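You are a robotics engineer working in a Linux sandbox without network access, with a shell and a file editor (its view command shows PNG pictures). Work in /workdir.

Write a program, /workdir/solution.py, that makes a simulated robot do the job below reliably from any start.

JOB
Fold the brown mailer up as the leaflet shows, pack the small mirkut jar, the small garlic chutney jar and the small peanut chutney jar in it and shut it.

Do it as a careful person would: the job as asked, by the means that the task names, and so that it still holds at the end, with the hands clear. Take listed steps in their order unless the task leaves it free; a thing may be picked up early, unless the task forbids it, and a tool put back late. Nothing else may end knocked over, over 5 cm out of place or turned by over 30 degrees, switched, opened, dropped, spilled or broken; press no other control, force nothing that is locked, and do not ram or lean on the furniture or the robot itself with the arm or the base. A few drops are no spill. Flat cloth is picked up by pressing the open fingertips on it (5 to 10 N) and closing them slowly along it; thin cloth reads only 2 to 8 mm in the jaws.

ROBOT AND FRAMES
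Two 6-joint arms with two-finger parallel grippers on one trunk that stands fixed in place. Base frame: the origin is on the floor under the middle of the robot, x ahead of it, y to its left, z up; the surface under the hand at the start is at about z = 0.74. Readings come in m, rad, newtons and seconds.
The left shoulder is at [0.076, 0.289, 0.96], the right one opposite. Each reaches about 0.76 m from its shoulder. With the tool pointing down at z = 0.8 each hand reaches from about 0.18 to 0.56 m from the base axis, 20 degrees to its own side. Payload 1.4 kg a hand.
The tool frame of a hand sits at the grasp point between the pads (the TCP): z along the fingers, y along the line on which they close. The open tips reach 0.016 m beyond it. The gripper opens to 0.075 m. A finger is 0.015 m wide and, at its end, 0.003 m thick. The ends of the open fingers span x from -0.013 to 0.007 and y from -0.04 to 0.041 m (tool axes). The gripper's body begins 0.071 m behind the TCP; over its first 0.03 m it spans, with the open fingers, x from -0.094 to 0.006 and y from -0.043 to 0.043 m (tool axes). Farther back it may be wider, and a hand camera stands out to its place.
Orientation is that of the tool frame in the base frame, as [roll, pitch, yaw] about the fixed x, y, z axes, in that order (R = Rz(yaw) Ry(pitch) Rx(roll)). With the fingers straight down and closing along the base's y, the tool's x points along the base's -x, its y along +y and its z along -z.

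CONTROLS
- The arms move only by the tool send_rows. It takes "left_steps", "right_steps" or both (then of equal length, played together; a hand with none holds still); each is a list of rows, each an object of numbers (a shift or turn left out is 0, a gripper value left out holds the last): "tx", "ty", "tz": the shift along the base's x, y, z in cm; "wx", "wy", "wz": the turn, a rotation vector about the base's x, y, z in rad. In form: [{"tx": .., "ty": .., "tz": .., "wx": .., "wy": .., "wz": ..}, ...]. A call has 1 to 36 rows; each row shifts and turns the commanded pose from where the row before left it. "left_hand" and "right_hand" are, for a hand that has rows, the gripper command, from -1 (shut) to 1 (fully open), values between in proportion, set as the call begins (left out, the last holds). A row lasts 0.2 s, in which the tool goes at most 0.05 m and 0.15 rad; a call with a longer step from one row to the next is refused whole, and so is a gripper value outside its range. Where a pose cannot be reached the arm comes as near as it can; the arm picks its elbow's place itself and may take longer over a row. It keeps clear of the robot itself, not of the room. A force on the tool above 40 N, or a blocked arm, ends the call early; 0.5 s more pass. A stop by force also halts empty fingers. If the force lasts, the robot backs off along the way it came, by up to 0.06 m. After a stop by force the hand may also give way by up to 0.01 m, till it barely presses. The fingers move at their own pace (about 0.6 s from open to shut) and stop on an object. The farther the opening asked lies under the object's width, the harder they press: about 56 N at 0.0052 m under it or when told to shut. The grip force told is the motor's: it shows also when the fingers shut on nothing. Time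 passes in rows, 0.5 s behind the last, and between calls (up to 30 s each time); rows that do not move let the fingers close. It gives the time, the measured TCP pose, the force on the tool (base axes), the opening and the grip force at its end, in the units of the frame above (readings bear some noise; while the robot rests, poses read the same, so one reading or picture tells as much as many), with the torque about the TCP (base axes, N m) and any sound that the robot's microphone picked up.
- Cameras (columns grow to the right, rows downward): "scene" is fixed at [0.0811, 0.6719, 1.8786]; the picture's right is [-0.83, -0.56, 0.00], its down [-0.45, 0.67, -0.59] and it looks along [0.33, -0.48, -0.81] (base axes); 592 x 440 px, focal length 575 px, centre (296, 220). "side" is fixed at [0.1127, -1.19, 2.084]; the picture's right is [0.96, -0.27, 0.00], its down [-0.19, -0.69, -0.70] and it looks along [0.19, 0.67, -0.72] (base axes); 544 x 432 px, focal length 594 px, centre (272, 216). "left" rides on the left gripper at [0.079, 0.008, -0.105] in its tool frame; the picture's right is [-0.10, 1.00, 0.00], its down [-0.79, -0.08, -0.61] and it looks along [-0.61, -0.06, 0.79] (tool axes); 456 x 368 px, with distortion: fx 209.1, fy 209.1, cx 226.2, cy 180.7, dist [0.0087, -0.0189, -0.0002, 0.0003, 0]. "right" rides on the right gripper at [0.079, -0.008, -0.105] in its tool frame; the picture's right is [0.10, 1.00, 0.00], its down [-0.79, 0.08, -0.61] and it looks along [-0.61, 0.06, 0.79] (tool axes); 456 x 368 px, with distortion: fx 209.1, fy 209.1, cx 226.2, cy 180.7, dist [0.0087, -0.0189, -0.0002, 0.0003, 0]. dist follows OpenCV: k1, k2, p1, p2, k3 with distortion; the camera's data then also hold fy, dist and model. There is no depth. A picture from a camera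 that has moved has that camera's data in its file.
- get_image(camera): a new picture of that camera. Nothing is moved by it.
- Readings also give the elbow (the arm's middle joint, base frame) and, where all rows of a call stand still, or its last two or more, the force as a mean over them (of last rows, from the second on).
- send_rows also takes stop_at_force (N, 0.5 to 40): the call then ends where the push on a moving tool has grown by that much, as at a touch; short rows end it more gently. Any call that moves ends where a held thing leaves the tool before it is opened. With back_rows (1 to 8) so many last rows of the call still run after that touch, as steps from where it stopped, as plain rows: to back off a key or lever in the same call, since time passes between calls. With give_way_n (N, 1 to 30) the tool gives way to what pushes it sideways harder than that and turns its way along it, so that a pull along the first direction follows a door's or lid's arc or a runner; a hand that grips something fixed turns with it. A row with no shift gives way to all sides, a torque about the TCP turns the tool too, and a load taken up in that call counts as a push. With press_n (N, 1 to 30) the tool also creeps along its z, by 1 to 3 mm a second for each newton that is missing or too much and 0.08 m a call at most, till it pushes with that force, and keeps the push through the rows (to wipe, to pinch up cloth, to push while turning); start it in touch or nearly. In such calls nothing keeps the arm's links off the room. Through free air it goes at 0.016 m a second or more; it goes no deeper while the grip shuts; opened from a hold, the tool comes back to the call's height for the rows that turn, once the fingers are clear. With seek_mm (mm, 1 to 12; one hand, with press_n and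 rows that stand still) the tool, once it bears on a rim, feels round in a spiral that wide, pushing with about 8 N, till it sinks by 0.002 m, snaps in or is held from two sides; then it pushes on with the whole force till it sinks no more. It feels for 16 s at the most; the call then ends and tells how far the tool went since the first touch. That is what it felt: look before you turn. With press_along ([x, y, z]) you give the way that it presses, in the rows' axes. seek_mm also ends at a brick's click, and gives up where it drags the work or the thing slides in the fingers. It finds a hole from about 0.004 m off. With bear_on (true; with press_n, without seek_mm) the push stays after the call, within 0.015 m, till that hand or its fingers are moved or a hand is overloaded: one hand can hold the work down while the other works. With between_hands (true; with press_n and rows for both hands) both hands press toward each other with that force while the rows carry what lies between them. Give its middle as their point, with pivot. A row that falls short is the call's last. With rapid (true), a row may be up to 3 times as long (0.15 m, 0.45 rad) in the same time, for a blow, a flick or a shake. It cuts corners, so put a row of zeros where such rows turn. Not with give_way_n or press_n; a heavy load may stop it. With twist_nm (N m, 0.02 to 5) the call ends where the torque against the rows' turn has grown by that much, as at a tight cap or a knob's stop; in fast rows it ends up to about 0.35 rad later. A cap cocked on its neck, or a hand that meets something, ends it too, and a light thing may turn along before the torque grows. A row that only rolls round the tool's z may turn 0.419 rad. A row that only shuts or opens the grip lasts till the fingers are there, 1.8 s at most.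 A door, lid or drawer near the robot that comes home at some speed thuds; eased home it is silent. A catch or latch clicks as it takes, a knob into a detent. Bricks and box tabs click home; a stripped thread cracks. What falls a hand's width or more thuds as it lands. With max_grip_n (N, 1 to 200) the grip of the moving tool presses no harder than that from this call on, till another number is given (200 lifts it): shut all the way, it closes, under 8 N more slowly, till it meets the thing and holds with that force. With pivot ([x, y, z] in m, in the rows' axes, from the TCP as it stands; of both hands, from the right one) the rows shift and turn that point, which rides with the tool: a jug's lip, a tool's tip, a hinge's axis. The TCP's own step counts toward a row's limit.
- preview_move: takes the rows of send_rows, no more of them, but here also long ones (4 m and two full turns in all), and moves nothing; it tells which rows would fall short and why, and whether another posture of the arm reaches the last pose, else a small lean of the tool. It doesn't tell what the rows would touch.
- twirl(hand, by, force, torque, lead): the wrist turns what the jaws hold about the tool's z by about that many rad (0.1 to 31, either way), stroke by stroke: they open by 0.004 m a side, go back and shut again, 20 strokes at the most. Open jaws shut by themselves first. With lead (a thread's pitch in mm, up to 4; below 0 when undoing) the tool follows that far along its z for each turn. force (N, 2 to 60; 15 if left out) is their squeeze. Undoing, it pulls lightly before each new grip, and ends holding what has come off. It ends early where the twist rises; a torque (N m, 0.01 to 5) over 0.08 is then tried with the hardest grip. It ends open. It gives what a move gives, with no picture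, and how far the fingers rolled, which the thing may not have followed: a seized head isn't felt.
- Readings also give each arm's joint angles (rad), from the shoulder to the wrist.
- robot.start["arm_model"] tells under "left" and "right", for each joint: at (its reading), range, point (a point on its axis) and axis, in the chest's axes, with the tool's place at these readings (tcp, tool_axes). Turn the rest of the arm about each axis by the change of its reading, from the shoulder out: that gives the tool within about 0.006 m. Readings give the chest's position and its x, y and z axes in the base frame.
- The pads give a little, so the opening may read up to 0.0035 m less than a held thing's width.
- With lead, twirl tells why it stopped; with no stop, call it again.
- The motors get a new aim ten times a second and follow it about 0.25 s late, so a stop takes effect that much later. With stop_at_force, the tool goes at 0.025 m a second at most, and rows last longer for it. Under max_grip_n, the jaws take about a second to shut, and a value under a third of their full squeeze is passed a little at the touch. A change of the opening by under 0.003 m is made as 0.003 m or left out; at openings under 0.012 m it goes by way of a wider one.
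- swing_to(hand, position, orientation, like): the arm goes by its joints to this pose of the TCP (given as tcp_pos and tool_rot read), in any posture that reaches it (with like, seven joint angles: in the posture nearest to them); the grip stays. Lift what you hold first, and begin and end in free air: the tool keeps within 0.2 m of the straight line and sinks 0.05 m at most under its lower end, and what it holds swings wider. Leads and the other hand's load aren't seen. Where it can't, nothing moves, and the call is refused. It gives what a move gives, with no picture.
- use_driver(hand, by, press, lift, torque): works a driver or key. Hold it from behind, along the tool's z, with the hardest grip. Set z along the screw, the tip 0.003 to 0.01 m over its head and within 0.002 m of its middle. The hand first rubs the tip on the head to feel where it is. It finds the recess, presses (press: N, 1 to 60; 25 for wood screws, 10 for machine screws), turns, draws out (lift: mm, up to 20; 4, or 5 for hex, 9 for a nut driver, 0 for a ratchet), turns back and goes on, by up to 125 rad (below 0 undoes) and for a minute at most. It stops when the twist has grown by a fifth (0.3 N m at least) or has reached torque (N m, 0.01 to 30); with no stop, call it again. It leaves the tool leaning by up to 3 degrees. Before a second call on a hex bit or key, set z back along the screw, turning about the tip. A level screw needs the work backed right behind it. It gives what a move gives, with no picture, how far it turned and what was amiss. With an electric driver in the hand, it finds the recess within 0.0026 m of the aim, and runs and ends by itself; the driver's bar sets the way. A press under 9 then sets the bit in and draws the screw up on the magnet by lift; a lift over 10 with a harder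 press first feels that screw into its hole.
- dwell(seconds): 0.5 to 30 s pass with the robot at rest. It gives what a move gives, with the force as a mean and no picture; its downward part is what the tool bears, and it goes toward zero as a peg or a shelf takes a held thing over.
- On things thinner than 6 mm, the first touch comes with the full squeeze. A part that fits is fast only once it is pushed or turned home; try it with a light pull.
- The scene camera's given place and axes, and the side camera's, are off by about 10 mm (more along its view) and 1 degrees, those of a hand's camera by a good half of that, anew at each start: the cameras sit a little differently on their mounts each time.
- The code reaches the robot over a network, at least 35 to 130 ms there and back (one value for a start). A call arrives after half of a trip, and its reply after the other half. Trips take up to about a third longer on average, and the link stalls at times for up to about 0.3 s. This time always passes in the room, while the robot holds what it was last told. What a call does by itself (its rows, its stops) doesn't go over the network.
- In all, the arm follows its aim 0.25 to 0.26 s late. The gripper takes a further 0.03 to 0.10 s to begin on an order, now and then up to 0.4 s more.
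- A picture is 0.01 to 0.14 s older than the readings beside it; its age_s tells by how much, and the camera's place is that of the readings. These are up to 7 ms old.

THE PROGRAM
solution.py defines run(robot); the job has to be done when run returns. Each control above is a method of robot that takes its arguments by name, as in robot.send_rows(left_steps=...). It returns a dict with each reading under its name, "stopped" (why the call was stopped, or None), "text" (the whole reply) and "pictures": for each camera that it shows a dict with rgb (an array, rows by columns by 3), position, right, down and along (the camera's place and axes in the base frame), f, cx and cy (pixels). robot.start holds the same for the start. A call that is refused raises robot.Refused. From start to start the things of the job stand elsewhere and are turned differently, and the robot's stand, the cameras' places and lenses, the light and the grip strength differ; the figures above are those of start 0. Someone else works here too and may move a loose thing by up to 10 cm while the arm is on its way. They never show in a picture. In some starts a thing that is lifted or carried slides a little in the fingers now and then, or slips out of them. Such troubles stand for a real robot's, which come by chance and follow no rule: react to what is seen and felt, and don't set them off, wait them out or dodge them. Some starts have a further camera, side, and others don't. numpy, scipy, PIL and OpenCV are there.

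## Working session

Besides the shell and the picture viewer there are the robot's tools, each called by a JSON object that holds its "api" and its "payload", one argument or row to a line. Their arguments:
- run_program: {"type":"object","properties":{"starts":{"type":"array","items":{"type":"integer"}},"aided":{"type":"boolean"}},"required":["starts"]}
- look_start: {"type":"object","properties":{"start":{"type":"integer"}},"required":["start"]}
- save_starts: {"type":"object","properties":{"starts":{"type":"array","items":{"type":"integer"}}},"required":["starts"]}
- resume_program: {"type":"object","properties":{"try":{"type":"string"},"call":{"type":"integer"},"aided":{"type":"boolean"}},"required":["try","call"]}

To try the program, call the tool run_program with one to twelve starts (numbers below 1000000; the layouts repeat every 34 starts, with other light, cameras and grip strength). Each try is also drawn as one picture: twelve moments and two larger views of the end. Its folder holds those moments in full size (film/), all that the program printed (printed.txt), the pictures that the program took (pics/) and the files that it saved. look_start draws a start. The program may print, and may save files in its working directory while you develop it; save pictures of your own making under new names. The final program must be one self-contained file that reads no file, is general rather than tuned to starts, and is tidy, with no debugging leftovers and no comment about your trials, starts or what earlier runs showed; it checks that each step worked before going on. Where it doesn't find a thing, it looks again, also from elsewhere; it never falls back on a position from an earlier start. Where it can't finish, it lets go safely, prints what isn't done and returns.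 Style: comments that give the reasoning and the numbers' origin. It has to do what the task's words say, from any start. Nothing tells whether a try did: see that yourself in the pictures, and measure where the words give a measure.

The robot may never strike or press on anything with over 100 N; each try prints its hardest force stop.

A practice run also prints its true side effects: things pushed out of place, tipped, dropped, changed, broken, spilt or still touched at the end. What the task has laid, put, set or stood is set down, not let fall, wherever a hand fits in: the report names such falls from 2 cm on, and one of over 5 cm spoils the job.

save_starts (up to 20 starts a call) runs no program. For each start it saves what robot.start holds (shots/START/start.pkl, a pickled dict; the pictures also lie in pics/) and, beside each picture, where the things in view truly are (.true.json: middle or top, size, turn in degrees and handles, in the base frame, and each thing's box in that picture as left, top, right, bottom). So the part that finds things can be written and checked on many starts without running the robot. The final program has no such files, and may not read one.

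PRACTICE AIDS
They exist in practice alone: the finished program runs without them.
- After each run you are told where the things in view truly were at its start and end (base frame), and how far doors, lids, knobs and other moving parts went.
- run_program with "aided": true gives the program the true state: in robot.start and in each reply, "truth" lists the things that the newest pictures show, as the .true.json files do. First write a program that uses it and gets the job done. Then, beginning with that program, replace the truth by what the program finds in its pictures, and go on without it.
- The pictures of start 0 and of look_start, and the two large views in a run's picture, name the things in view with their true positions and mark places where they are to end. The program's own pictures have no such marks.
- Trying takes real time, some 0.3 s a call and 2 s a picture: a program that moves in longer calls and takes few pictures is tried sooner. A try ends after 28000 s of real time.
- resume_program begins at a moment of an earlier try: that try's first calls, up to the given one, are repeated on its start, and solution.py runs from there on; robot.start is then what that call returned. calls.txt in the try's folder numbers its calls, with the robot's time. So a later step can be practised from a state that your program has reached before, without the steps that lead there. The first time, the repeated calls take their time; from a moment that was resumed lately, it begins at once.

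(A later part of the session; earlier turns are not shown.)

{"api": "run_program", "payload": {
  "starts": [57,63,36,38,39,41],
  "aided": true
}}

```text
start 57: the program ran to its end; ended at 1115 s after 1176 calls; force stops 0; side effects: none; picture: runs/082_start57/film.png
truly, at the start (base frame, m): brown mailer middle [0.414, 0.269, 0.741], turned -83.0 degrees; small mirkut jar middle [0.562, -0.213, 0.766], turned 25.0 degrees; brown mailer inside top [0.418, 0.269, 0.743], turned -83.0 degrees; small garlic chutney jar middle [0.555, -0.132, 0.766], turned 25.0 degrees; small peanut chutney jar middle [0.547, -0.05, 0.766], turned 25.0 degrees; brown mailer front wall middle [0.325, 0.257, 0.741], turned to 0.0 degrees (shut 90.0, open 0.0); brown mailer right front ear middle [0.341, 0.138, 0.741], turned to -0.0 degrees (shut 90.0, open 0.0); rice tin middle [0.415, -0.585, 0.762], turned -90.0 degrees; brown mailer right outer wall middle [0.431, 0.138, 0.741], turned to -0.0 degrees (shut 90.0, open 0.0); brown mailer right wall top middle [0.435, 0.101, 0.741], turned to 0.0 degrees (shut 90.0, open 0.0); brown mailer left front ear middle [0.311, 0.377, 0.741], turned to -0.0 degrees (shut 90.0, open 0.0); brown mailer right inner wall middle [0.44, 0.065, 0.741], turned to 0.0 degrees (shut 90.0, open 0.0); brown mailer back wall middle [0.503, 0.28, 0.741], turned to -0.0 degrees (shut 90.0, open 0.0); brown mailer right back ear middle [0.517, 0.161, 0.741], turned to 0.0 degrees (shut 90.0, open 0.0); brown mailer left outer wall middle [0.397, 0.4, 0.741], turned to -0.0 degrees (shut 90.0, open 0.0); top lunch tin middle [0.555, -0.585, 0.762], turned -90.0 degrees
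truly, at the end (base frame, m): brown mailer middle [0.416, 0.125, 0.741], turned -83.0 degrees; small mirkut jar middle [0.41, 0.167, 0.765], turned 120.0 degrees; brown mailer inside top [0.42, 0.125, 0.743], turned -83.0 degrees; small garlic chutney jar middle [0.416, 0.12, 0.765], turned 112.0 degrees; small peanut chutney jar middle [0.424, 0.072, 0.765], turned 103.0 degrees; rice tin middle [0.415, -0.585, 0.762], turned -90.0 degrees; brown mailer left wall top middle [0.404, 0.219, 0.809], turned to 81.3 degrees (shut 90.0, open 0.0); brown mailer left front ear middle [0.372, 0.215, 0.774], turned to 89.5 degrees (shut 90.0, open 0.0); brown mailer left outer wall middle [0.403, 0.223, 0.775], turned to 89.7 degrees (shut 90.0, open 0.0); brown mailer left inner wall middle [0.404, 0.215, 0.777], turned to 98.0 degrees (shut 90.0, open 0.0); brown mailer left lid wing middle [0.407, 0.208, 0.782], turned to 97.5 degrees (shut 90.0, open 0.0); brown mailer left back ear middle [0.434, 0.223, 0.773], turned to 89.5 degrees (shut 90.0, open 0.0); top lunch tin middle [0.555, -0.585, 0.762], turned -90.0 degrees; brown mailer lid middle [0.416, 0.125, 0.806], turned to 91.3 degrees (shut 90.0, open 0.0); brown mailer front wall middle [0.36, 0.118, 0.775], turned to 89.2 degrees (shut 90.0, open 0.0); brown mailer tuck flap middle [0.363, 0.118, 0.774], turned to 88.3 degrees (shut 90.0, open 0.0)
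truly, parts that move: brown mailer front wall turns from 90 (shut) to 0 (open) degrees: 0 at the start, -0.4 to 147.3 on the way, 89.2 at the end; brown mailer right front ear turns from 90 (shut) to 0 (open) degrees: -0 at the start, -28.4 to 144.2 on the way, 89.5 at the end; brown mailer right outer wall turns from 90 (shut) to 0 (open) degrees: -0 at the start, -0 to 90.4 on the way, 89.6 at the end; brown mailer right wall top turns from 90 (shut) to 0 (open) degrees: 0 at the start, 0 to 94.6 on the way, 81.7 at the end; brown mailer left front ear turns from 90 (shut) to 0 (open) degrees: -0 at the start, -28.4 to 144.8 on the way, 89.5 at the end; brown mailer right inner wall turns from 90 (shut) to 0 (open) degrees: 0 at the start, 0 to 110.5 on the way, 97.6 at the end; brown mailer back wall turns from 90 (shut) to 0 (open) degrees: -0 at the start, -0 to 147.1 on the way, 91.1 at the end; brown mailer right back ear turns from 90 (shut) to 0 (open) degrees: 0 at the start, -26.2 to 141.9 on the way, 89.5 at the end
125,0) y7 t0 L~91 rW=95 lW~98 T~88
    r tip[  67.9 -335.8    6.3] lag[-0.3 -0.2 -0.1][ 0. -0.  0.] E[ 0.1 -0.2 -1. ] g2.3
[1102] drag: (416,125,0) y7 t0 L=91 rW=95 lW~98 T~88
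    r tip[  63.7 -317.4    6.5] lag[-2.5  6.2 -0.3][ 1. -0.  0.] E[-0.6  1.7 -0.9] g2.3
[1103] drag: (416,125,0) y7 t0 L=91 rW=95 lW~98 T=88
    r tip[  57.  -292.6    6.9] lag[-2.1  6.2 -0.6][ 1. -0.  0.] E[-0.8  2.7 -1.1] g2.3
[1104] drag: (416,125,0) y7 t0 L=91 rW=95 lW~98 T=88
    r tip[  48.8 -265.5    6.3] lag[-0.2  3.8 -0.1][ 1. -0.  0.] E[-0.6  2.9 -1. ] g2.6
   tray [ 544.  -135.7] 95 err [-1.  -1.6 -0.1]
DONE

start 63: the program ran to its end; ended at 1028 s after 1007 calls; force stops 0; side effects: none; picture: runs/082_start63/film.png
truly, at the start (base frame, m): brown mailer middle [0.456, 0.173, 0.741], turned -60.0 degrees; small mirkut jar middle [0.498, -0.116, 0.766], turned -123.0 degrees; brown mailer inside top [0.46, 0.175, 0.743], turned -60.0 degrees; small garlic chutney jar middle [0.547, -0.181, 0.766], turned -123.0 degrees; small peanut chutney jar middle [0.597, -0.246, 0.766], turned -123.0 degrees; brown mailer front wall middle [0.379, 0.128, 0.741], turned to 0.0 degrees (shut 90.0, open 0.0); brown mailer left front ear middle [0.319, 0.232, 0.741], turned to -0.0 degrees (shut 90.0, open 0.0); jar tray middle [0.547, -0.181, 0.747], turned -53.0 degrees; brown mailer left outer wall middle [0.39, 0.287, 0.741], turned to -0.0 degrees (shut 90.0, open 0.0); brown mailer right front ear middle [0.44, 0.025, 0.741], turned to -0.0 degrees (shut 90.0, open 0.0); brown mailer left wall top middle [0.371, 0.319, 0.741], turned to 0.0 degrees (shut 90.0, open 0.0); brown mailer left inner wall middle [0.353, 0.35, 0.741], turned to 0.0 degrees (shut 90.0, open 0.0); brown mailer right inner wall middle [0.559, -0.005, 0.741], turned to 0.0 degrees (shut 90.0, open 0.0); brown mailer right outer wall middle [0.522, 0.059,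 0.741], turned to -0.0 degrees (shut 90.0, open 0.0); brown mailer right wall top middle [0.541, 0.027, 0.741], turned to 0.0 degrees (shut 90.0, open 0.0); brown mailer back wall middle [0.534, 0.218, 0.741], turned to -0.0 degrees (shut 90.0, open 0.0)
truly, at the end (base frame, m): brown mailer middle [0.436, 0.128, 0.741], turned -84.0 degrees; small mirkut jar middle [0.43, 0.178, 0.765], turned -4.0 degrees; brown mailer inside top [0.44, 0.129, 0.743], turned -84.0 degrees; small garlic chutney jar middle [0.435, 0.128, 0.765], turned 4.0 degrees; small peanut chutney jar middle [0.44, 0.079, 0.765], turned -1.0 degrees; rice tin middle [0.415, -0.535, 0.762], turned -90.0 degrees; brown mailer left wall top middle [0.425, 0.223, 0.809], turned to 81.8 degrees (shut 90.0, open 0.0); brown mailer left front ear middle [0.394, 0.219, 0.774], turned to 89.5 degrees (shut 90.0, open 0.0); brown mailer left outer wall middle [0.425, 0.226, 0.775], turned to 89.6 degrees (shut 90.0, open 0.0); brown mailer left inner wall middle [0.426, 0.219, 0.777], turned to 97.5 degrees (shut 90.0, open 0.0); brown mailer left lid wing middle [0.428, 0.213, 0.782], turned to 94.7 degrees (shut 90.0, open 0.0); top lunch tin middle [0.555, -0.535, 0.762], turned -90.0 degrees; brown mailer left back ear middle [0.456, 0.226, 0.773], turned to 89.5 degrees (shut 90.0, open 0.0); brown mailer lid middle [0.436, 0.128, 0.806], turned to 91.2 degrees (shut 90.0, open 0.0); brown mailer front wall middle [0.379, 0.122, 0.775], turned to 89.2 degrees (shut 90.0, open 0.0); brown mailer tuck flap middle [0.382, 0.122, 0.774], turned to 88.4 degrees (shut 90.0, open 0.0)
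truly, parts that move: brown mailer front wall turns from 90 (shut) to 0 (open) degrees: 0 at the start, 0 to 147.5 on the way, 89.2 at the end; brown mailer left front ear turns from 90 (shut) to 0 (open) degrees: -0 at the start, -29.5 to 144.7 on the way, 89.5 at the end; brown mailer left outer wall turns from 90 (shut) to 0 (open) degrees: -0 at the start, -0 to 90.4 on the way, 89.6 at the end; brown mailer right front ear turns from 90 (shut) to 0 (open) degrees: -0 at the start, -29.5 to 143.9 on the way, 89.5 at the end; brown mailer left wall top turns from 90 (shut) to 0 (open) degrees: 0 at the start, 0 to 99.2 on the way, 81.8 at the end; brown mailer left inner wall turns from 90 (shut) to 0 (open) degrees: 0 at the start, 0 to 110.9 on the way, 97.5 at the end; brown mailer right inner wall turns from 90 (shut) to 0 (open) degrees: 0 at the start, 0 to 112.1 on the way, 98.9 at the end; brown mailer right outer wall turns from 90 (shut) to 0 (open) degrees: -0 at the start, -0 to 90.4 on the way, 89.7 at the end
,128,0) y6 t0 L~91 rW=94 lW~95 T~88
    r tip[  29.7 -412.4    6.4] lag[-2.  -1.  -0.1][-0.  0. -0.] E[-0.6  1.3 -0.9] g2.5
[1014] drag: (436,128,0) y6 t0 L~91 rW=94 lW~95 T~88
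    r tip[  29.9 -393.3    6.3] lag[-1.5 -0.6 -0. ][-0. -0. -0.] E[-0.7  1.3 -0.9] g2.5
[1016] drag: (436,128,0) y6 t0 L~91 rW=94 lW~95 T~88
    r tip[  30.5 -372.1    6.5] lag[-1.4 -2.  -0.2][-0. -0. -0.] E[-0.8  0.8 -1. ] g2.5
[1017] drag: (436,128,0) y6 t0 L~91 rW=94 lW~95 T~88
    r tip[  29.1 -353.8    6.7] lag[ 1.1 -0.4 -0.5][ 0. -1.  0.] E[-0.4  1.  -1.2] g2.5
   tray [ 539. -187.] -54 err [-2.3  0.6 -0.4]
DONE

start 36: the program ran to its end; ended at 1107 s after 1099 calls; force stops 0; side effects: none; picture: runs/082_start36/film.png
truly, at the start (base frame, m): brown mailer middle [0.473, 0.098, 0.741], turned -77.0 degrees; small mirkut jar middle [0.43, -0.196, 0.766], turned -124.0 degrees; brown mailer inside top [0.476, 0.099, 0.743], turned -77.0 degrees; small garlic chutney jar middle [0.478, -0.263, 0.766], turned -124.0 degrees; small peanut chutney jar middle [0.526, -0.329, 0.766], turned -124.0 degrees; brown mailer front wall middle [0.385, 0.077, 0.741], turned to 0.0 degrees (shut 90.0, open 0.0); brown mailer right front ear middle [0.414, -0.039, 0.741], turned to -0.0 degrees (shut 90.0, open 0.0); brown mailer left front ear middle [0.359, 0.194, 0.741], turned to -0.0 degrees (shut 90.0, open 0.0); brown mailer right outer wall middle [0.503, -0.031, 0.741], turned to -0.0 degrees (shut 90.0, open 0.0); brown mailer left outer wall middle [0.442, 0.226, 0.741], turned to -0.0 degrees (shut 90.0, open 0.0); brown mailer right wall top middle [0.511, -0.067, 0.741], turned to 0.0 degrees (shut 90.0, open 0.0); brown mailer left wall top middle [0.434, 0.262, 0.741], turned to 0.0 degrees (shut 90.0, open 0.0); rice tin middle [0.415, -0.635, 0.762], turned -90.0 degrees; brown mailer right inner wall middle [0.519, -0.102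, 0.741], turned to 0.0 degrees (shut 90.0, open 0.0); brown mailer left inner wall middle [0.426, 0.297, 0.741], turned to 0.0 degrees (shut 90.0, open 0.0); brown mailer back wall middle [0.56, 0.118, 0.741], turned to -0.0 degrees (shut 90.0, open 0.0)
truly, at the end (base frame, m): brown mailer middle [0.425, 0.144, 0.741], turned -84.0 degrees; small mirkut jar middle [0.419, 0.193, 0.765], turned -40.0 degrees; brown mailer inside top [0.429, 0.144, 0.743], turned -84.0 degrees; small garlic chutney jar middle [0.425, 0.146, 0.765], turned -26.0 degrees; small peanut chutney jar middle [0.429, 0.099, 0.765], turned -21.0 degrees; rice tin middle [0.415, -0.635, 0.762], turned -90.0 degrees; brown mailer left wall top middle [0.415, 0.239, 0.809], turned to 80.4 degrees (shut 90.0, open 0.0); brown mailer left front ear middle [0.383, 0.235, 0.774], turned to 89.5 degrees (shut 90.0, open 0.0); brown mailer left outer wall middle [0.414, 0.242, 0.775], turned to 89.7 degrees (shut 90.0, open 0.0); brown mailer left inner wall middle [0.415, 0.235, 0.777], turned to 98.9 degrees (shut 90.0, open 0.0); brown mailer left lid wing middle [0.417, 0.228, 0.782], turned to 96.3 degrees (shut 90.0, open 0.0); brown mailer left back ear middle [0.445, 0.242, 0.773], turned to 89.5 degrees (shut 90.0, open 0.0); jar tray middle [0.481, -0.268, 0.747], turned -55.0 degrees; top lunch tin middle [0.555, -0.635, 0.762], turned -90.0 degrees; brown mailer lid middle [0.425, 0.144, 0.806], turned to 91.3 degrees (shut 90.0, open 0.0); brown mailer front wall middle [0.369, 0.138, 0.775], turned to 89.3 degrees (shut 90.0, open 0.0)
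truly, parts that move: brown mailer front wall turns from 90 (shut) to 0 (open) degrees: 0 at the start, 0 to 146.3 on the way, 89.3 at the end; brown mailer right front ear turns from 90 (shut) to 0 (open) degrees: -0 at the start, -27.1 to 144 on the way, 89.5 at the end; brown mailer left front ear turns from 90 (shut) to 0 (open) degrees: -0 at the start, -27.1 to 144.6 on the way, 89.5 at the end; brown mailer right outer wall turns from 90 (shut) to 0 (open) degrees: -0 at the start, -0 to 90.3 on the way, 89.7 at the end; brown mailer left outer wall turns from 90 (shut) to 0 (open) degrees: -0 at the start, -0 to 90.4 on the way, 89.7 at the end; brown mailer right wall top turns from 90 (shut) to 0 (open) degrees: 0 at the start, 0 to 93.2 on the way, 80.1 at the end; brown mailer left wall top turns from 90 (shut) to 0 (open) degrees: 0 at the start, 0 to 99.4 on the way, 80.4 at the end; brown mailer right inner wall turns from 90 (shut) to 0 (open) degrees: 0 at the start, 0 to 110.7 on the way, 99.2 at the end
,144,0) y6 t0 L~91 rW~97 lW=96 T~88
    r tip[  75.2 -442.4    6.6] lag[-1.   1.9 -0.4][-0.  0.  0.] E[-0.   0.4 -1. ] g26.9
[1095] held: (425,144,0) y6 t0 L~91 rW~97 lW=96 T~88
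    r tip[  73.5 -441.5    7. ] lag[ 0.7  1.1 -0.7][ 0. -0.  0.] E[ 0.2  0.2 -1.3] g2.3
[1096] drag: (425,144,0) y6 t0 L~91 rW=97 lW~96 T~88
    r tip[  72.5 -421.1    7.1] lag[-2.7  8.2 -0.8][0. 0. 0.] E[-0.5  2.5 -1.1] g2.3
[1097] drag: (425,144,0) y6 t0 L~91 rW=97 lW~96 T~88
    r tip[  67.7 -388.9    6.9] lag[-2.3  3.6 -0.6][ 0.  0. -0.] E[-0.7  2.4 -1.1] g2.3
   tray [ 460.3 -280.2] -56 err [-1.2  0.4  1.1]
DONE

start 38: the program ran to its end; ended at 981 s after 1026 calls; force stops 0; side effects: none; picture: runs/082_start38/film.png
truly, at the start (base frame, m): brown mailer middle [0.487, 0.219, 0.741], turned -76.0 degrees; small mirkut jar middle [0.522, -0.18, 0.766], turned 115.0 degrees; brown mailer inside top [0.491, 0.22, 0.743], turned -76.0 degrees; small garlic chutney jar middle [0.44, -0.188, 0.766], turned 115.0 degrees; small peanut chutney jar middle [0.359, -0.195, 0.766], turned 115.0 degrees; brown mailer front wall middle [0.4, 0.197, 0.741], turned to 0.0 degrees (shut 90.0, open 0.0); rice tin middle [0.415, -0.585, 0.762], turned -90.0 degrees; brown mailer left front ear middle [0.372, 0.314, 0.741], turned to -0.0 degrees (shut 90.0, open 0.0); brown mailer right front ear middle [0.43, 0.081, 0.741], turned to -0.0 degrees (shut 90.0, open 0.0); brown mailer left outer wall middle [0.455, 0.347, 0.741], turned to -0.0 degrees (shut 90.0, open 0.0); brown mailer right outer wall middle [0.519, 0.091, 0.741], turned to -0.0 degrees (shut 90.0, open 0.0); brown mailer left wall top middle [0.447, 0.383, 0.741], turned to 0.0 degrees (shut 90.0, open 0.0); top lunch tin middle [0.555, -0.585, 0.762], turned -90.0 degrees; brown mailer right wall top middle [0.528, 0.055, 0.741], turned to 0.0 degrees (shut 90.0, open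 0.0); brown mailer back wall middle [0.575, 0.241, 0.741], turned to -0.0 degrees (shut 90.0, open 0.0); brown mailer left inner wall middle [0.438, 0.418, 0.741], turned to 0.0 degrees (shut 90.0, open 0.0)
truly, at the end (base frame, m): brown mailer middle [0.415, 0.133, 0.741], turned -85.0 degrees; brown mailer inside top [0.419, 0.133, 0.743], turned -85.0 degrees; small garlic chutney jar middle [0.415, 0.129, 0.765], turned -159.0 degrees; small peanut chutney jar middle [0.418, 0.078, 0.765], turned -161.0 degrees; rice tin middle [0.415, -0.585, 0.762], turned -90.0 degrees; brown mailer left wall top middle [0.408, 0.228, 0.809], turned to 81.9 degrees (shut 90.0, open 0.0); brown mailer left front ear middle [0.376, 0.225, 0.774], turned to 89.5 degrees (shut 90.0, open 0.0); brown mailer left outer wall middle [0.407, 0.231, 0.775], turned to 89.6 degrees (shut 90.0, open 0.0); brown mailer left inner wall middle [0.408, 0.224, 0.776], turned to 97.4 degrees (shut 90.0, open 0.0); brown mailer left lid wing middle [0.41, 0.217, 0.782], turned to 95.3 degrees (shut 90.0, open 0.0); brown mailer left back ear middle [0.438, 0.23, 0.773], turned to 89.5 degrees (shut 90.0, open 0.0); top lunch tin middle [0.555, -0.585, 0.762], turned -90.0 degrees; jar tray middle [0.443, -0.187, 0.747], turned -173.0 degrees; brown mailer lid middle [0.415, 0.133, 0.806], turned to 91.2 degrees (shut 90.0, open 0.0); brown mailer front wall middle [0.358, 0.128, 0.775], turned to 89.2 degrees (shut 90.0, open 0.0); brown mailer tuck flap middle [0.361, 0.128, 0.774], turned to 88.5 degrees (shut 90.0, open 0.0)
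truly, parts that move: brown mailer front wall turns from 90 (shut) to 0 (open) degrees: 0 at the start, 0 to 149.1 on the way, 89.2 at the end; brown mailer left front ear turns from 90 (shut) to 0 (open) degrees: -0 at the start, -36.6 to 143.7 on the way, 89.5 at the end; brown mailer right front ear turns from 90 (shut) to 0 (open) degrees: -0 at the start, -36.6 to 144.1 on the way, 89.5 at the end; brown mailer left outer wall turns from 90 (shut) to 0 (open) degrees: -0 at the start, -0.5 to 90.4 on the way, 89.6 at the end; brown mailer right outer wall turns from 90 (shut) to 0 (open) degrees: -0 at the start, -1.4 to 90.4 on the way, 89.6 at the end; brown mailer left wall top turns from 90 (shut) to 0 (open) degrees: 0 at the start, 0 to 98.3 on the way, 81.9 at the end; brown mailer right wall top turns from 90 (shut) to 0 (open) degrees: 0 at the start, 0 to 91.1 on the way, 82.7 at the end; brown mailer back wall turns from 90 (shut) to 0 (open) degrees: -0 at the start, -0 to 147.5 on the way, 91.1 at the end
,133,0) y5 t0 L~91 rW~97 lW=95 T~88
    r tip[  -4.1 -452.1    7.6] lag[ 1.4 -1.7 -1.3][-0.  0. -0.] E[ 0.6 -0.6 -1.7] g2.3
[970] drag: (415,133,0) y5 t0 L~91 rW~97 lW~95 T~88
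    r tip[  -2.  -432.3    7.6] lag[ 2.7  3.7 -1.3][ 1.  0. -0.] E[ 1.2  0.9 -1.8] g2.3
[971] drag: (415,133,0) y5 t0 L~91 rW=97 lW~95 T~88
    r tip[   1.5 -406.     7.3] lag[ 2.4  2.5 -1. ][ 1.  0. -1.] E[ 1.5  1.2 -1.7] g2.3
[972] drag: (415,133,0) y5 t0 L~91 rW=97 lW~95 T~88
    r tip[   4.2 -377.7    7.4] lag[ 3.1 -0.6 -1.1][ 0.  0. -1.] E[ 2.   0.6 -1.7] g2.3
   tray [ 437.  -190.2] -174 err [-4.2  0.6  0. ]
DONE

start 39: the program ran to its end; ended at 950 s after 955 calls; force stops 1, the hardest at 40 N; side effects: none; picture: runs/082_start39/film.png
truly, at the start (base frame, m): brown mailer middle [0.391, 0.145, 0.741], turned -100.0 degrees; small mirkut jar middle [0.428, -0.191, 0.766], turned -104.0 degrees; brown mailer inside top [0.395, 0.145, 0.743], turned -100.0 degrees; small garlic chutney jar middle [0.496, -0.237, 0.766], turned -104.0 degrees; small peanut chutney jar middle [0.564, -0.282, 0.766], turned -104.0 degrees; brown mailer right front ear middle [0.283, 0.043, 0.741], turned to -0.0 degrees (shut 90.0, open 0.0); brown mailer right outer wall middle [0.368, 0.015, 0.741], turned to -0.0 degrees (shut 90.0, open 0.0); brown mailer front wall middle [0.303, 0.161, 0.741], turned to 0.0 degrees (shut 90.0, open 0.0); brown mailer right wall top middle [0.361, -0.021, 0.741], turned to 0.0 degrees (shut 90.0, open 0.0); brown mailer right inner wall middle [0.355, -0.056, 0.741], turned to 0.0 degrees (shut 90.0, open 0.0); brown mailer right back ear middle [0.457, 0.012, 0.741], turned to 0.0 degrees (shut 90.0, open 0.0); brown mailer back wall middle [0.48, 0.13, 0.741], turned to -0.0 degrees (shut 90.0, open 0.0); rice tin middle [0.365, -0.585, 0.762], turned -90.0 degrees; brown mailer left front ear middle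 [0.325, 0.279, 0.741], turned to -0.0 degrees (shut 90.0, open 0.0); brown mailer left outer wall middle [0.414, 0.275, 0.741], turned to -0.0 degrees (shut 90.0, open 0.0); brown mailer right lid wing middle [0.547, 0.004, 0.741], turned to 0.0 degrees (shut 90.0, open 0.0)
truly, at the end (base frame, m): brown mailer middle [0.426, 0.126, 0.741], turned -87.0 degrees; small mirkut jar middle [0.423, 0.174, 0.765], turned -14.0 degrees; brown mailer inside top [0.43, 0.126, 0.743], turned -87.0 degrees; small garlic chutney jar middle [0.424, 0.127, 0.765], turned -8.0 degrees; small peanut chutney jar middle [0.427, 0.079, 0.765], turned -5.0 degrees; rice tin middle [0.365, -0.585, 0.762], turned -90.0 degrees; brown mailer left wall top middle [0.421, 0.221, 0.809], turned to 81.6 degrees (shut 90.0, open 0.0); top lunch tin middle [0.505, -0.585, 0.762], turned -90.0 degrees; brown mailer left front ear middle [0.39, 0.219, 0.774], turned to 89.5 degrees (shut 90.0, open 0.0); brown mailer left outer wall middle [0.421, 0.224, 0.775], turned to 89.6 degrees (shut 90.0, open 0.0); brown mailer left inner wall middle [0.421, 0.217, 0.777], turned to 97.8 degrees (shut 90.0, open 0.0); brown mailer left lid wing middle [0.423, 0.21, 0.782], turned to 96.8 degrees (shut 90.0, open 0.0); brown mailer left back ear middle [0.452, 0.222, 0.773], turned to 89.5 degrees (shut 90.0, open 0.0); jar tray middle [0.499, -0.238, 0.747], turned -33.0 degrees; brown mailer lid middle [0.426, 0.126, 0.806], turned to 91.2 degrees (shut 90.0, open 0.0); brown mailer front wall middle [0.369, 0.123, 0.775], turned to 89.2 degrees (shut 90.0, open 0.0)
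truly, parts that move: brown mailer right front ear turns from 90 (shut) to 0 (open) degrees: -0 at the start, -30.2 to 144.6 on the way, 89.5 at the end; brown mailer right outer wall turns from 90 (shut) to 0 (open) degrees: -0 at the start, -0 to 90.3 on the way, 89.6 at the end; brown mailer front wall turns from 90 (shut) to 0 (open) degrees: 0 at the start, -0.5 to 147.7 on the way, 89.2 at the end; brown mailer right wall top turns from 90 (shut) to 0 (open) degrees: 0 at the start, 0 to 98.9 on the way, 82.4 at the end; brown mailer right inner wall turns from 90 (shut) to 0 (open) degrees: 0 at the start, 0 to 110.7 on the way, 97 at the end; brown mailer right back ear turns from 90 (shut) to 0 (open) degrees: 0 at the start, -27 to 147.8 on the way, 89.5 at the end; brown mailer back wall turns from 90 (shut) to 0 (open) degrees: -0 at the start, -0 to 147.4 on the way, 91.1 at the end; brown mailer left front ear turns from 90 (shut) to 0 (open) degrees: -0 at the start, -30.2 to 145 on the way, 89.5 at the end
held: (426,126,0) y3 t0 L~91 rW=96 lW~97 T~88
    r tip[  88.5 -406.2    7.5] lag[-0.6  0.9 -1.3][0. 0. 0.] E[ 0.3  0.1 -1.4] g2.2
[939] drag: (426,126,0) y3 t0 L~91 rW=96 lW~97 T~88
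    r tip[  89.2 -381.8    7. ] lag[ 0.4  4.1 -0.8][0. 0. 0.] E[ 0.5  1.2 -1.3] g2.2
[940] drag: (426,126,0) y3 t0 L~91 rW=96 lW~97 T~88
    r tip[  93.3 -351.6    7.1] lag[-1.9  1.7 -0.9][0. 0. 0.] E[ 0.   1.1 -1.1] g2.2
[941] drag: (426,126,0) y3 t0 L=91 rW=96 lW~97 T~88
    r tip[  93.8 -322.9    7.1] lag[-0.6  0.8 -0.9][-0.  1. -0.] E[ 0.2  1.1 -1.2] g2.2
   tray [ 485.8 -242.5] -34 err [-0.6  0.3 -0.3]
DONE

start 41: the program ran to its end; ended at 987 s after 981 calls; force stops 0; side effects: none; picture: runs/082_start41/film.png
truly, at the start (base frame, m): brown mailer middle [0.466, 0.242, 0.741], turned -80.0 degrees; small mirkut jar middle [0.394, -0.086, 0.766], turned -95.0 degrees; brown mailer inside top [0.47, 0.242, 0.743], turned -80.0 degrees; small garlic chutney jar middle [0.468, -0.121, 0.766], turned -95.0 degrees; small peanut chutney jar middle [0.542, -0.156, 0.766], turned -95.0 degrees; rice tin middle [0.415, -0.485, 0.762], turned -90.0 degrees; brown mailer right front ear middle [0.4, 0.108, 0.741], turned to -0.0 degrees (shut 90.0, open 0.0); brown mailer front wall middle [0.378, 0.225, 0.741], turned to 0.0 degrees (shut 90.0, open 0.0); brown mailer right outer wall middle [0.49, 0.112, 0.741], turned to -0.0 degrees (shut 90.0, open 0.0); brown mailer left front ear middle [0.357, 0.344, 0.741], turned to -0.0 degrees (shut 90.0, open 0.0); brown mailer right wall top middle [0.496, 0.075, 0.741], turned to 0.0 degrees (shut 90.0, open 0.0); top lunch tin middle [0.555, -0.485, 0.762], turned -90.0 degrees; brown mailer right inner wall middle [0.503, 0.04, 0.741], turned to 0.0 degrees (shut 90.0, open 0.0); brown mailer left outer wall middle [0.442, 0.371, 0.741], turned to -0.0 degrees (shut 90.0, open 0.0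); brown mailer right back ear middle [0.575, 0.139, 0.741], turned to 0.0 degrees (shut 90.0, open 0.0); brown mailer back wall middle [0.555, 0.258, 0.741], turned to -0.0 degrees (shut 90.0, open 0.0)
truly, at the end (base frame, m): brown mailer middle [0.425, 0.134, 0.741], turned -85.0 degrees; small mirkut jar middle [0.421, 0.181, 0.765], turned 15.0 degrees; brown mailer inside top [0.429, 0.135, 0.743], turned -85.0 degrees; small garlic chutney jar middle [0.424, 0.134, 0.765], turned 23.0 degrees; small peanut chutney jar middle [0.428, 0.086, 0.765], turned 22.0 degrees; rice tin middle [0.415, -0.485, 0.762], turned -90.0 degrees; brown mailer left wall top middle [0.417, 0.229, 0.809], turned to 81.3 degrees (shut 90.0, open 0.0); brown mailer left front ear middle [0.385, 0.226, 0.774], turned to 89.5 degrees (shut 90.0, open 0.0); top lunch tin middle [0.555, -0.485, 0.762], turned -90.0 degrees; brown mailer left outer wall middle [0.417, 0.232, 0.775], turned to 89.6 degrees (shut 90.0, open 0.0); brown mailer left inner wall middle [0.417, 0.225, 0.777], turned to 98.0 degrees (shut 90.0, open 0.0); brown mailer left lid wing middle [0.419, 0.218, 0.782], turned to 96.5 degrees (shut 90.0, open 0.0); brown mailer left back ear middle [0.448, 0.232, 0.773], turned to 89.5 degrees (shut 90.0, open 0.0); napkin middle [0.488, -0.715, 0.765], its own corners [[0.525, -0.71, 0.741], [0.546, -0.797, 0.741], [0.523, -0.728, 0.79], [0.445, -0.615, 0.742]], 20% lying open; brown mailer front wall middle [0.368, 0.129, 0.775], turned to 89.3 degrees (shut 90.0, open 0.0); brown mailer lid middle [0.425, 0.134, 0.806], turned to 91.3 degrees (shut 90.0, open 0.0)
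truly, parts that move: brown mailer right front ear turns from 90 (shut) to 0 (open) degrees: -0 at the start, -31.8 to 143.8 on the way, 89.5 at the end; brown mailer front wall turns from 90 (shut) to 0 (open) degrees: 0 at the start, 0 to 148 on the way, 89.3 at the end; brown mailer right outer wall turns from 90 (shut) to 0 (open) degrees: -0 at the start, -0 to 90.4 on the way, 89.6 at the end; brown mailer left front ear turns from 90 (shut) to 0 (open) degrees: -0 at the start, -31.8 to 144.9 on the way, 89.5 at the end; brown mailer right wall top turns from 90 (shut) to 0 (open) degrees: 0 at the start, 0 to 98.1 on the way, 81.6 at the end; brown mailer right inner wall turns from 90 (shut) to 0 (open) degrees: 0 at the start, 0 to 111.6 on the way, 97.7 at the end; brown mailer left outer wall turns from 90 (shut) to 0 (open) degrees: -0 at the start, -0 to 90.4 on the way, 89.6 at the end; brown mailer right back ear turns from 90 (shut) to 0 (open) degrees: 0 at the start, -28.5 to 146.2 on the way, 89.5 at the end
5,134,0) y5 t0 L=91 rW=97 lW~96 T=88
    r tip[  51.4 -248.5    6.6] lag[-1.1 -1.3 -0.3][-0. -0. -0.] E[-0.4  1.2 -1. ] g2.4
[974] drag: (425,134,0) y5 t0 L=91 rW=97 lW~96 T=88
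    r tip[  54.2 -235.5    6.3] lag[-1.5  0.4 -0. ][-0. -0. -0.] E[-0.6  1.5 -0.9] g2.4
[975] drag: (425,134,0) y5 t0 L=91 rW=97 lW~96 T=88
    r tip[  56.5 -221.6    6.9] lag[-1.5  0.9 -0.6][-0.  0. -1.] E[-0.8  1.8 -1.1] g2.4
[976] drag: (425,134,0) y5 t0 L=91 rW=97 lW~96 T=88
    r tip[  59.  -206.6    6.8] lag[-1.9  0.1 -0.5][-1.  0. -1.] E[-1.   1.7 -1. ] g2.4
   tray [ 465.3 -134.7] -27 err [-0.3  1.2 -0.3]
DONE
```

```bash
cd /workdir; for r in runs/075_start35 runs/076_start{47,51,55} runs/082*; do echo $r $(grep -m1 "at jar" $r/printed.txt | grep -oE "[rl][TI][=~][0-9]+" | tr '\n' ' '); done; python3 tools/lg.py 082 | cut -c1-210 | grep -vE "^[0-9]+ (set_front|raise_back|back_ear|front_ear|lift_side|square_up|wing|pack_jar|tuck|raise_front) \([0-9,-]+\)( [a-zA-Z]+-?[0-9]+)*( j)?$"
```

```text
runs/075_start35 rT~93 rI~87 lT=93 lI=86
runs/076_start47 rT~91 rI~89 lT=91 lI=88
runs/076_start51 rT~92 rI~87 lT=91 lI=89
runs/076_start55 rT~93 rI~86 lT=94 lI=86
runs/082_start36 rT~80 rI~100 lT=80 lI=99
runs/082_start38 rT~83 rI~96 lT=81 lI=98
runs/082_start39 rT~82 rI~98 lT=81 lI=99
runs/082_start41 rT~80 rI~99 lT=81 lI=98
runs/082_start57 rT~81 rI~98 lT=81 lI=98
runs/082_start63 rT~80 rI~99 lT=81 lI=98
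##### 082_start36
cal [(7, 2.2), (6, 3.1)] t t t m m m m cal [(7, 1.8), (6, 3.3)] 
209  (366,120,5) 
249 raise_front (391,119,7) ERR[3.4 -0.8 0. ] F47 B20 t20 
287 set_front (388,119,6) F87 B20 rfe-12 lfe-12 t20 LOW body 11 
342 raise_back (376,119,9) F76 B88 rbe-13 lbe-13 t0 
379 back_ear (377,120,9) B73 rbe81 
413 front_ear (378,118,9) F87 rfe82 
450 back_ear (380,118,8) B73 lbe85 
484 front_ear (378,120,9) F87 lfe81 m m 
511 recentre (420,117,2) ERR[0.2 3.2 -0. ] B69 
536 lift_side (421,117,2) rO35 rT13 rI8 
563 square_up (416,120,3) F88 B88 
599 side (416,119,3) B80 rO32 rT13>7 rI8 
625 square_up (411,122,5) ERR[3. -0.1 -0.3] B88 rO27 rI8>1 
660 side (412,122,5) ERR[3. -0. -0.] B80 rO27 rT13 rI8>0 
686 lift_side (412,121,5) rO37 rT13>22 rI8>0 
711 square_up (406,124,6) B88 rI8>0 <'click, click'> 
753 side (405,123,6) rfe90 rbe90>84 rO90 rT80>95 rI100>90 
781 lift_side (407,124,6) rT80>90 rI100>90 lO40 lT11>6 lI6 <left> <'click, click'> 
826 side (408,124,6) lfe90 lbe90 rT80>90 rI100>90 lO90 lT80>95 lI99>90 j CLOSE hands 7 
860 pack_jar (409,125,5) rT80>90 rI100>90 lT80>90 lI99>90 j[-6.1 -1.9 0. ] 
892 pack_jar (410,126,5) rT80>90 rI100>90 lT80>90 lI99>90 j 
922 pack_jar (411,126,6) rT80>90 rI100>90 lT80>90 lI99>90 jars [(([-0.1, 49.5, 25. ]), 0), (([0.3, 2. , 25. ]), 0), (([-0.3, -45.4, 25. ]), 0)] 
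955 tuck (418,131,6) rT80>90 rI100>90 lT80>90 lI99>90 L2 T74 SHORTlb 
995 wing (418,132,5) rT80>90 rI100>90 lT80>90 lI99>90 rW97 T70 
1036 wing (418,132,5) rT80>90 rI99>90 lT80>90 lI99>90 lW96 T65 
1076 shut (418,133,4) ERR[3.7 0.1 1. ] rT80>90 rI99>90 lT80>90 lI99>90 L91 T88>111 jars [(([-0.8, 49.4, 25. ]), 0), (([0.2, 2. , 25. ]), 0), (([-0.7, -45.2, 25. ]), 0)] t t t DONE
##### 082_start38
cal [(7, 2.9), (6, 3.1)] t t[24.5 1. 0.2] t m m m m m m m m cal [(7, 2.3), (6, 3.1)] 
243  (380,122,5) 
283 raise_front (408,120,5) ERR[3.4 2.6 0. ] F47>52 B20 t20 
322 set_front (409,118,6) F89 B20 rfe-18 lfe-18 t20 
378 raise_back (395,119,10) F82 B88 rbe-13 lbe-13 t0 
414 back_ear (396,119,10) B73 rbe84 
447 front_ear (396,117,10) F88 rfe82 
484 back_ear (400,117,8) B74 lbe82 
519 front_ear (399,118,8) F87 lfe82 m m 
546 recentre (420,118,2) B69 
571 lift_side (421,117,2) rO39 rT9 rI10 
596 square_up (417,121,3) F89 B88 rT9>4 <'click, click'> 
641 side (419,121,4) rfe90 rbe90 rO90 rT83>96 rI96>89 
668 lift_side (419,121,4) rT83>90 rI96>90 lO39 lT8 lI7>12 <'click, click'> 
710 side (420,122,4) lfe90>85 lbe90>82 rT83>90 rI96>90 lO90 lT81>96 lI98>90 j 
742 pack_jar (419,122,4) rT83>90 rI96>90 lT81>90 lI98>90 j 
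771 pack_jar (419,122,4) rT83>90 rI96>90 lT81>90 lI98>90 j 
801 pack_jar (419,122,4) rT83>90 rI96>90 lT81>90 lI98>90 jars [(([0.9, 45.1, 25. ]), 0), (([0.7, -3.1, 25. ]), 0), (([-0.6, -53.1, 25. ]), 0)] 
834 tuck (420,124,4) rT83>90 rI96>90 lT81>90 lI98>90 L2 T77 SHORTlb 
874 wing (423,124,2) rT83>90 rI96>90 lT82>90 lI98>90 rW97>102 T70 
913 wing (422,125,2) rT83>90 rI97>90 lT82>90 lI98>90 lW96 
950 shut (416,130,4) rT83>90 rI97>90 lT82>90 lI97>90 L91 T88>108 jars [(([0.9, 45.1, 25. ]), 0), (([-0.3, -4. , 25. ]), 0), (([-1.8, -55.1, 25. ]), 0)] t t[6. 0.1 -0.5] t DONE
##### 082_start39
cal [(7, 2.3), (6, 2.8)] t t t m m m m cal [(7, 3.2), (6, 2.1)] 
202  (398,123,2) 
243 raise_front (420,116,0) ERR[3.5 -1.6 0.5] F46 B20 t20 
281 set_front (422,114,1) F88 B20 rfe-14 lfe-14 t21 MISS 5 
335 raise_back (407,118,5) F81 B88 rbe-12 lbe-12 t0 
372 back_ear (407,117,4) B73 rbe86 
407 front_ear (406,115,4) F88 rfe82 
445 back_ear (406,115,4) B74 lbe83 
478 front_ear (404,116,4) F87 lfe83 
503 lift_side (405,116,4) B68 rO42 rT6 rI8 
528 square_up (401,120,6) B88 m m 
555 recentre (419,117,2) <'click, click'> 
606 side (420,117,2) rfe90>85 rbe90>85 rO90 rT82>96 rI98>90 
632 lift_side (420,117,2) rT82>90 rI98>90 lO41 lT7 lI9 <left> <left> <row 1 (right hand): the force on the tool passed its limit at 40 N (th> <'click, click'> 
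682 side (421,117,2) lfe90>84 lbe90>85 rT82>90 rI98>90 lO90 lT81>96 lI99>90 j CLOSE hands 5 
714 pack_jar (420,117,1) rT82>90 rI98>90 lT81>90 lI99>90 j 
744 pack_jar (420,117,1) rT82>90 rI98>90 lT81>90 lI99>90 j 
773 pack_jar (420,117,1) rT82>90 rI98>90 lT81>90 lI99>90 jars [(([-0.3, 49. , 25. ]), 0), (([-0.9, 2. , 25. ]), 0), (([0.4, -46. , 25. ]), 0)] 
805 tuck (423,118,1) rT82>90 rI98>90 lT81>90 lI99>90 L1 T76 
844 wing (421,120,1) ERR[-4. -0.4 0.5] rT82>90 rI98>90 lT82>90 lI98>90 rW96 T72 
883 wing (420,120,2) rT82>90 rI97>90 lT82>90 lI98>90 rW96>101 lW97>102 
919 shut (419,122,2) rT82>90 rI97>90 lT82>90 lI98>90 L91 rW96>101 lW97>102 T88>110 jars [(([-0.5, 48.1, 25. ]), 0), (([-1.9, 1.1, 25. ]), 0), (([-1.5, -47. , 25. ]), 0)] t t t DONE
##### 082_start41
cal [(7, 3.3), (6, 3.7)] t t t m m m[-1.2 6.5 0.1] m m[-1.9 6.3 -0.5] m cal [(7, 2.3), (6, 4.5)] 
224  (372,120,5) 
265 raise_front (400,117,4) ERR[3.2 0.3 0.5] F47 B19 t19 
304 set_front (407,116,6) F89 B19 rfe-15 lfe-15 t20 LOW body 11 
360 raise_back (395,117,8) F76 B89 rbe-14 lbe-14 t0 
399 back_ear (396,117,8) B73 rbe85 
432 front_ear (396,116,9) F88 rfe82 
469 back_ear (397,116,8) B73 lbe86 
504 front_ear (394,117,9) F88 lfe83 m m 
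530 recentre (420,117,2) B69 
555 lift_side (420,117,2) rO40 rT9 rI10 
581 square_up (413,120,4) F89 B89 <'click, click'> 
626 side (414,120,5) rfe90 rbe90 rO90 rT80>94 rI99>91 
653 lift_side (414,120,5) rT80>90 rI99>90 lO40 lT11>6 lI6 <'click, click'> 
695 side (416,120,4) lfe90 lbe90 rT80>90 rI99>90 lO90 lT81>76 lI98>108 j CLOSE hands 3 
730 pack_jar (416,120,4) rT80>90 rI99>90 lT81>90 lI98>90 j 
761 pack_jar (418,122,4) rT80>90 rI99>90 lT81>90 lI98>90 j 
793 pack_jar (419,121,4) rT80>90 rI99>90 lT81>90 lI98>90 jars [(([0.9, 47.2, 25. ]), 0), (([0., 0., 25.]), 0), (([0.2, -46.3, 25. ]), 0)] 
826 tuck (422,121,4) rT80>90 rI99>90 lT81>90 lI98>90 L1 T76 SHORTlb 
867 wing (429,121,2) rT80>90 rI99>90 lT81>90 lI98>90 rW97 T69 
909 wing (429,121,3) rT82>90 rI98>90 lT81>90 lI98>90 lW97 
950 shut (429,121,3) rT82>90 rI98>90 lT81>90 lI98>90 L91 T88>110 jars [(([0.1, 47.2, 25. ]), 0), (([-1. , 0.1, 25. ]), 0), (([-1.2, -48.1, 25. ]), 0)] t t t DONE
##### 082_start57
cal [(7, 2.5), (6, 2.5)] t t[-1.7 -7.2 -0.1] t m m m m m m m m m m m m cal [(7, 2.9), (6, 3.0)] 
340  (372,120,5) 
381 raise_front (399,116,3) ERR[4.4 0.1 0. ] F47 B20 t20 
420 set_front (398,116,3) F88 B20 rfe-13 lfe-13 t20 LOW body 12 
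474 raise_back (383,118,6) F82 B87 rbe-12 lbe-12 t0 
509 back_ear (385,119,7) B73 rbe82 
543 front_ear (383,117,7) F88 rfe82 
579 back_ear (383,117,7) B73 lbe86 
614 front_ear (381,118,8) F88 lfe84 m m 
640 recentre (419,119,3) 
663 lift_side (419,119,3) rO37 rT8 rI14 
689 square_up (411,123,5) F88 B88 <'click, click'> 
734 side (411,123,5) rfe90>84 rbe90>84 rO90 rT81>74 rI98>112 
761 lift_side (412,123,5) rT81>90 rI98>90 lO41 lT7 lI10 <'click, click'> 
802 side (412,124,5) lfe90 lbe90 rT81>90 rI98>90 lO90 lT81>95 lI98>90 j CLOSE hands 3 
834 pack_jar (412,124,5) rT81>90 rI98>90 lT81>90 lI98>90 j 
863 pack_jar (413,124,5) rT81>90 rI98>90 lT81>90 lI98>90 j 
895 pack_jar (413,123,5) rT81>90 rI98>90 lT81>90 lI98>90 jars [(([0.8, 43.1, 25. ]), 0), (([-0.4, -5. , 25. ]), 0), (([1.4, -52.3, 25. ]), 0)] 
928 tuck (417,123,5) rT81>90 rI98>90 lT81>90 lI98>90 L1 T74 
968 wing (416,123,5) rT81>90 rI98>90 lT81>90 lI98>90 rW95>100 T65 
1008 wing (416,123,5) rT81>90 rI98>90 lT81>90 lI98>90 rW95>102 lW84 
1047 wing (416,122,5) rT82>90 rI98>90 lT81>90 lI98>90 lW98 
1085 shut (404,125,7) rT82>90 rI98>90 lT81>90 lI98>90 L91 T88 jars [(([-0.8, 42.4, 25. ]), 0), (([-0.6, -5. , 25. ]), 0), (([1.5, -53.6, 25. ]), 0)] t t t DONE
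##### 082_start63
cal [(7, 2.4), (6, 2.0)] t t t[-5.9 2.9 0.4] m <left (row 1: the arm can't take that pose from this posture; shor> m m m m m cal [(7, 2.2), (6, 3.5)] 
242  (369,122,6) 
283 raise_front (391,121,3) ERR[5.1 0.2 0. ] F46 B19 t19 
322 set_front (390,120,3) F88 B19 rfe-14 lfe-14 t20 LOW body 11 
378 raise_back (373,123,7) F82 B88 rbe-13 lbe-13 t0 
415 back_ear (374,123,8) B73 rbe83 
450 front_ear (374,121,8) F88 rfe82 
487 back_ear (375,121,8) B72 lbe86 
522 front_ear (374,122,8) ERR[3. 1. -0.2] F87 lfe84 m m 
551 recentre (420,118,3) 
577 lift_side (421,118,3) rO40 rT8 rI11 
605 square_up (418,122,4) ERR[3.1 0.2 -0.5] F87 B88 <'click, click'> 
654 side (419,122,4) rfe90 rbe90 rO90 rT80>96 rI99>88 
682 lift_side (420,123,4) ERR[3.1 -0.8 -0.3] rT80>90 rI99>90 lO40 lT7 lI12 <left> <left> <'click, click'> 
731 side (423,123,5) lfe90 rT80>90 rI99>90 lO90 lT81>94 lI98>90 j[-5.3 3.1 0. ] CLOSE hands 5 
764 pack_jar (423,123,4) rT80>90 rI99>90 lT81>90 lI98>90 j 
795 pack_jar (424,122,5) rT80>90 rI99>90 lT81>90 lI98>90 j[-6.3 -3.7 0. ] 
830 pack_jar (426,121,7) rT80>90 rI99>90 lT81>90 lI98>90 jars [(([2.1, 50.1, 25. ]), 0), (([0., 0., 25.]), 0), (([-0.9, -48.3, 25. ]), 0)] 
865 tuck (430,123,7) rT80>90 rI99>90 lT81>90 lI98>90 L2 T76 
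906 wing (429,123,7) rT80>90 rI99>90 lT82>90 lI98>90 rW97 T71 
948 wing (429,123,7) rT80>90 rI99>90 lT82>90 lI98>90 lW96 T67 
989 shut (429,124,6) rT80>90 rI99>90 lT82>90 lI98>90 L91 rW94>100 T88>110 jars [(([-0.7, 50.4, 25. ]), 0), (([-1. , 0.1, 25. ]), 0), (([-1.1, -49.1, 25. ]), 0)] t[-5.4 -0.9 0.3] t[-5.9 -0.9 -0.1] t DONE
```

```bash
cd /workdir && python3 tools/lg.py 082_start36 'fold_side_r call' 'lift_side_l' | grep -E "astride|down|34:|==|low" | sed -E 's/F=.*rO/rO/' | cut -c1-150; python3 tools/lg.py 082_start57 'mailer' '^cal' | grep -vE "^\[[0-9]+\] drag" | cut -c1-130 | head -40
```

```text
== fold_side_r call 507
[581] astride: (424,131,0) y5 rO=32 rT=13 rI=8 L~2 r tip[17 -78 51] lag[1 2 -6] E[1 1 -2] g63.0
[582] down: (424,131,0) y5 rO=32 rT=13 rI=8 L~2 r tip[20 -79 36 ] lag[2 0 -7] E[2 1 -3] g50.0
[584] 34: (424,131,0) y5 rO=32 rT=13 rI=8 L~2 r tip[22 -90 26] lag[4 -1 -6] E[2 1 -3] g34.4
[587] low: (424,131,0) y5 rO=32 rT=13 rI=8 L~2 r tip[32 -90 23] lag[0 1 -1] E[3 1 -4] g24.0
== square_up2 call 545
== fold_side_r2 call 571
[643] astride: (420,133,0) y7 rO=27 rT=13 rI=8 L~2 r tip[16 -80 50] lag[3 5 -5 ] E[2 1 -3] g63.0
[644] down: (420,133,0) y7 rO=27 rT=13 rI=8 L~2 r tip[21 -80 35] lag[1 1 -6] E[2 1 -2] g50.0
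[645] 34: (420,133,0) y7 rO=27 rT=13 rI=8 L~2 r tip[24 -92 26] lag[2 0 -6] E[2 1 -2] g33.7
[647] low: (420,133,0) y7 rO=27 rT=13 rI=8 L~2 r tip[30 -90 23] lag[2 2 -1] E[2 1 -3 ] g25.7
== lift_side_r2 call 607
== square_up3 call 631
== fold_side_r3 call 655
[726] astride: (413,134,0) y8 rO=90 rT=84 rI=22 L~2 r tip[23 -77 61] lag[-5 2 -16 ] E[2 2 -4] g62.9
[728] down: (413,134,0) y8 rO=90 rT=89 rI=32 L~2 r tip[28 -74 48] lag[-6 -4 -20] E[2 1 -5] g50.2
[729] 34: (413,134,0) y8 rO=90 rT=91 rI=54 L~2 r tip[30 -84 39 ] lag[-4 -7 -19] E[2 1 -5] g34.8
[734] low: (413,134,0) y8 rO=90 rT=93 rI=68 L~2 r tip[34 -89 31] lag[-2 -0 -9] E[3 2 -6 ] g24.3
== lift_side_l call 699
##### 082_start57

 mailer [400.2 268.4] 7 err [-1.5 -1. 0. ]
[161] down: (414,269,0) y7 l tip[-0 86 4] lag[-2 -0 -0] E[-0 -0 -6] g58.0
[162] held: (414,268,0) y7 l tip[-3 86 5] lag[2 0 -1] E[0 -0 -6] g73.9
 mailer [371.1 121.7] 8 err [0.3 0.5 -0.5]
 mailer [370.1 123.7] 8 err [-0.7 2.5 -0.1]
[187] down: (382,121,0) y8 l tip[1 88 5] lag[-1 1 -0] E[-0 -0 -6] g58.9
[188] held: (385,122,0) y7 l tip[-2 88 5] lag[-3 1 -1] E[-0 -0 -6] g74.8
 mailer [371.1 121.7] 7 err [-0.7 0.5 -0.6]
 mailer [370.6 123.7] 7 err [-1.2 2.5 -0.6]
[207] down: (383,121,0) y7 l tip[0 90 6] lag[-0 -2 -2] E[0 -0 -8] g57.4
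[209] held: (384,121,1) y6 l tip[-6 91 7] lag[4 -2 -2] E[1 -1 -8] g74.5
 mailer [371.6 121.2] 5 err [-0.2 1. -0.1]
 mailer [371.6 123.7] 6 err [-0.2 3.5 0.6]
[229] down: (383,120,0) y5 l tip[0 90 6] lag[-1 -0 -2] E[0 -0 -7] g57.4
[231] held: (383,120,0) y5 l tip[3 90 7] lag[-3 -1 -2] E[0 -0 -7] g74.8
 mailer [371.6 119.7] 6 err [0.8 0.5 -0.5]
 mailer [369.6 121.7] 6 err [-1.2 2.5 -0.5]
[249] down: (382,120,0) y6 l tip[0 88 5] lag[-0 -0 -1 ] E[0 -0 -7] g59.7
[251] held: (383,120,0) y5 l tip[-4 88 5 ] lag[1 -0 -1] E[0 -0 -7] g74.5
 mailer [371.1 120.2] 5 err [0.3 0. -0.1]
 mailer [369.6 122.7] 6 err [-1.2 2.5 0.1]
[269] down: (382,120,0) y5 l tip[-1 90 7] lag[-0 -1 -2] E[0 -0 -8] g57.7
[271] held: (383,120,1) y5 l tip[-6 90 7] lag[4 -1 -2] E[1 -1 -8] g74.5
 mailer [371.6 123.2] 5 err [-1.2 3. -0.3]
cal [(7, 2.9), (6, 3.0)]
```

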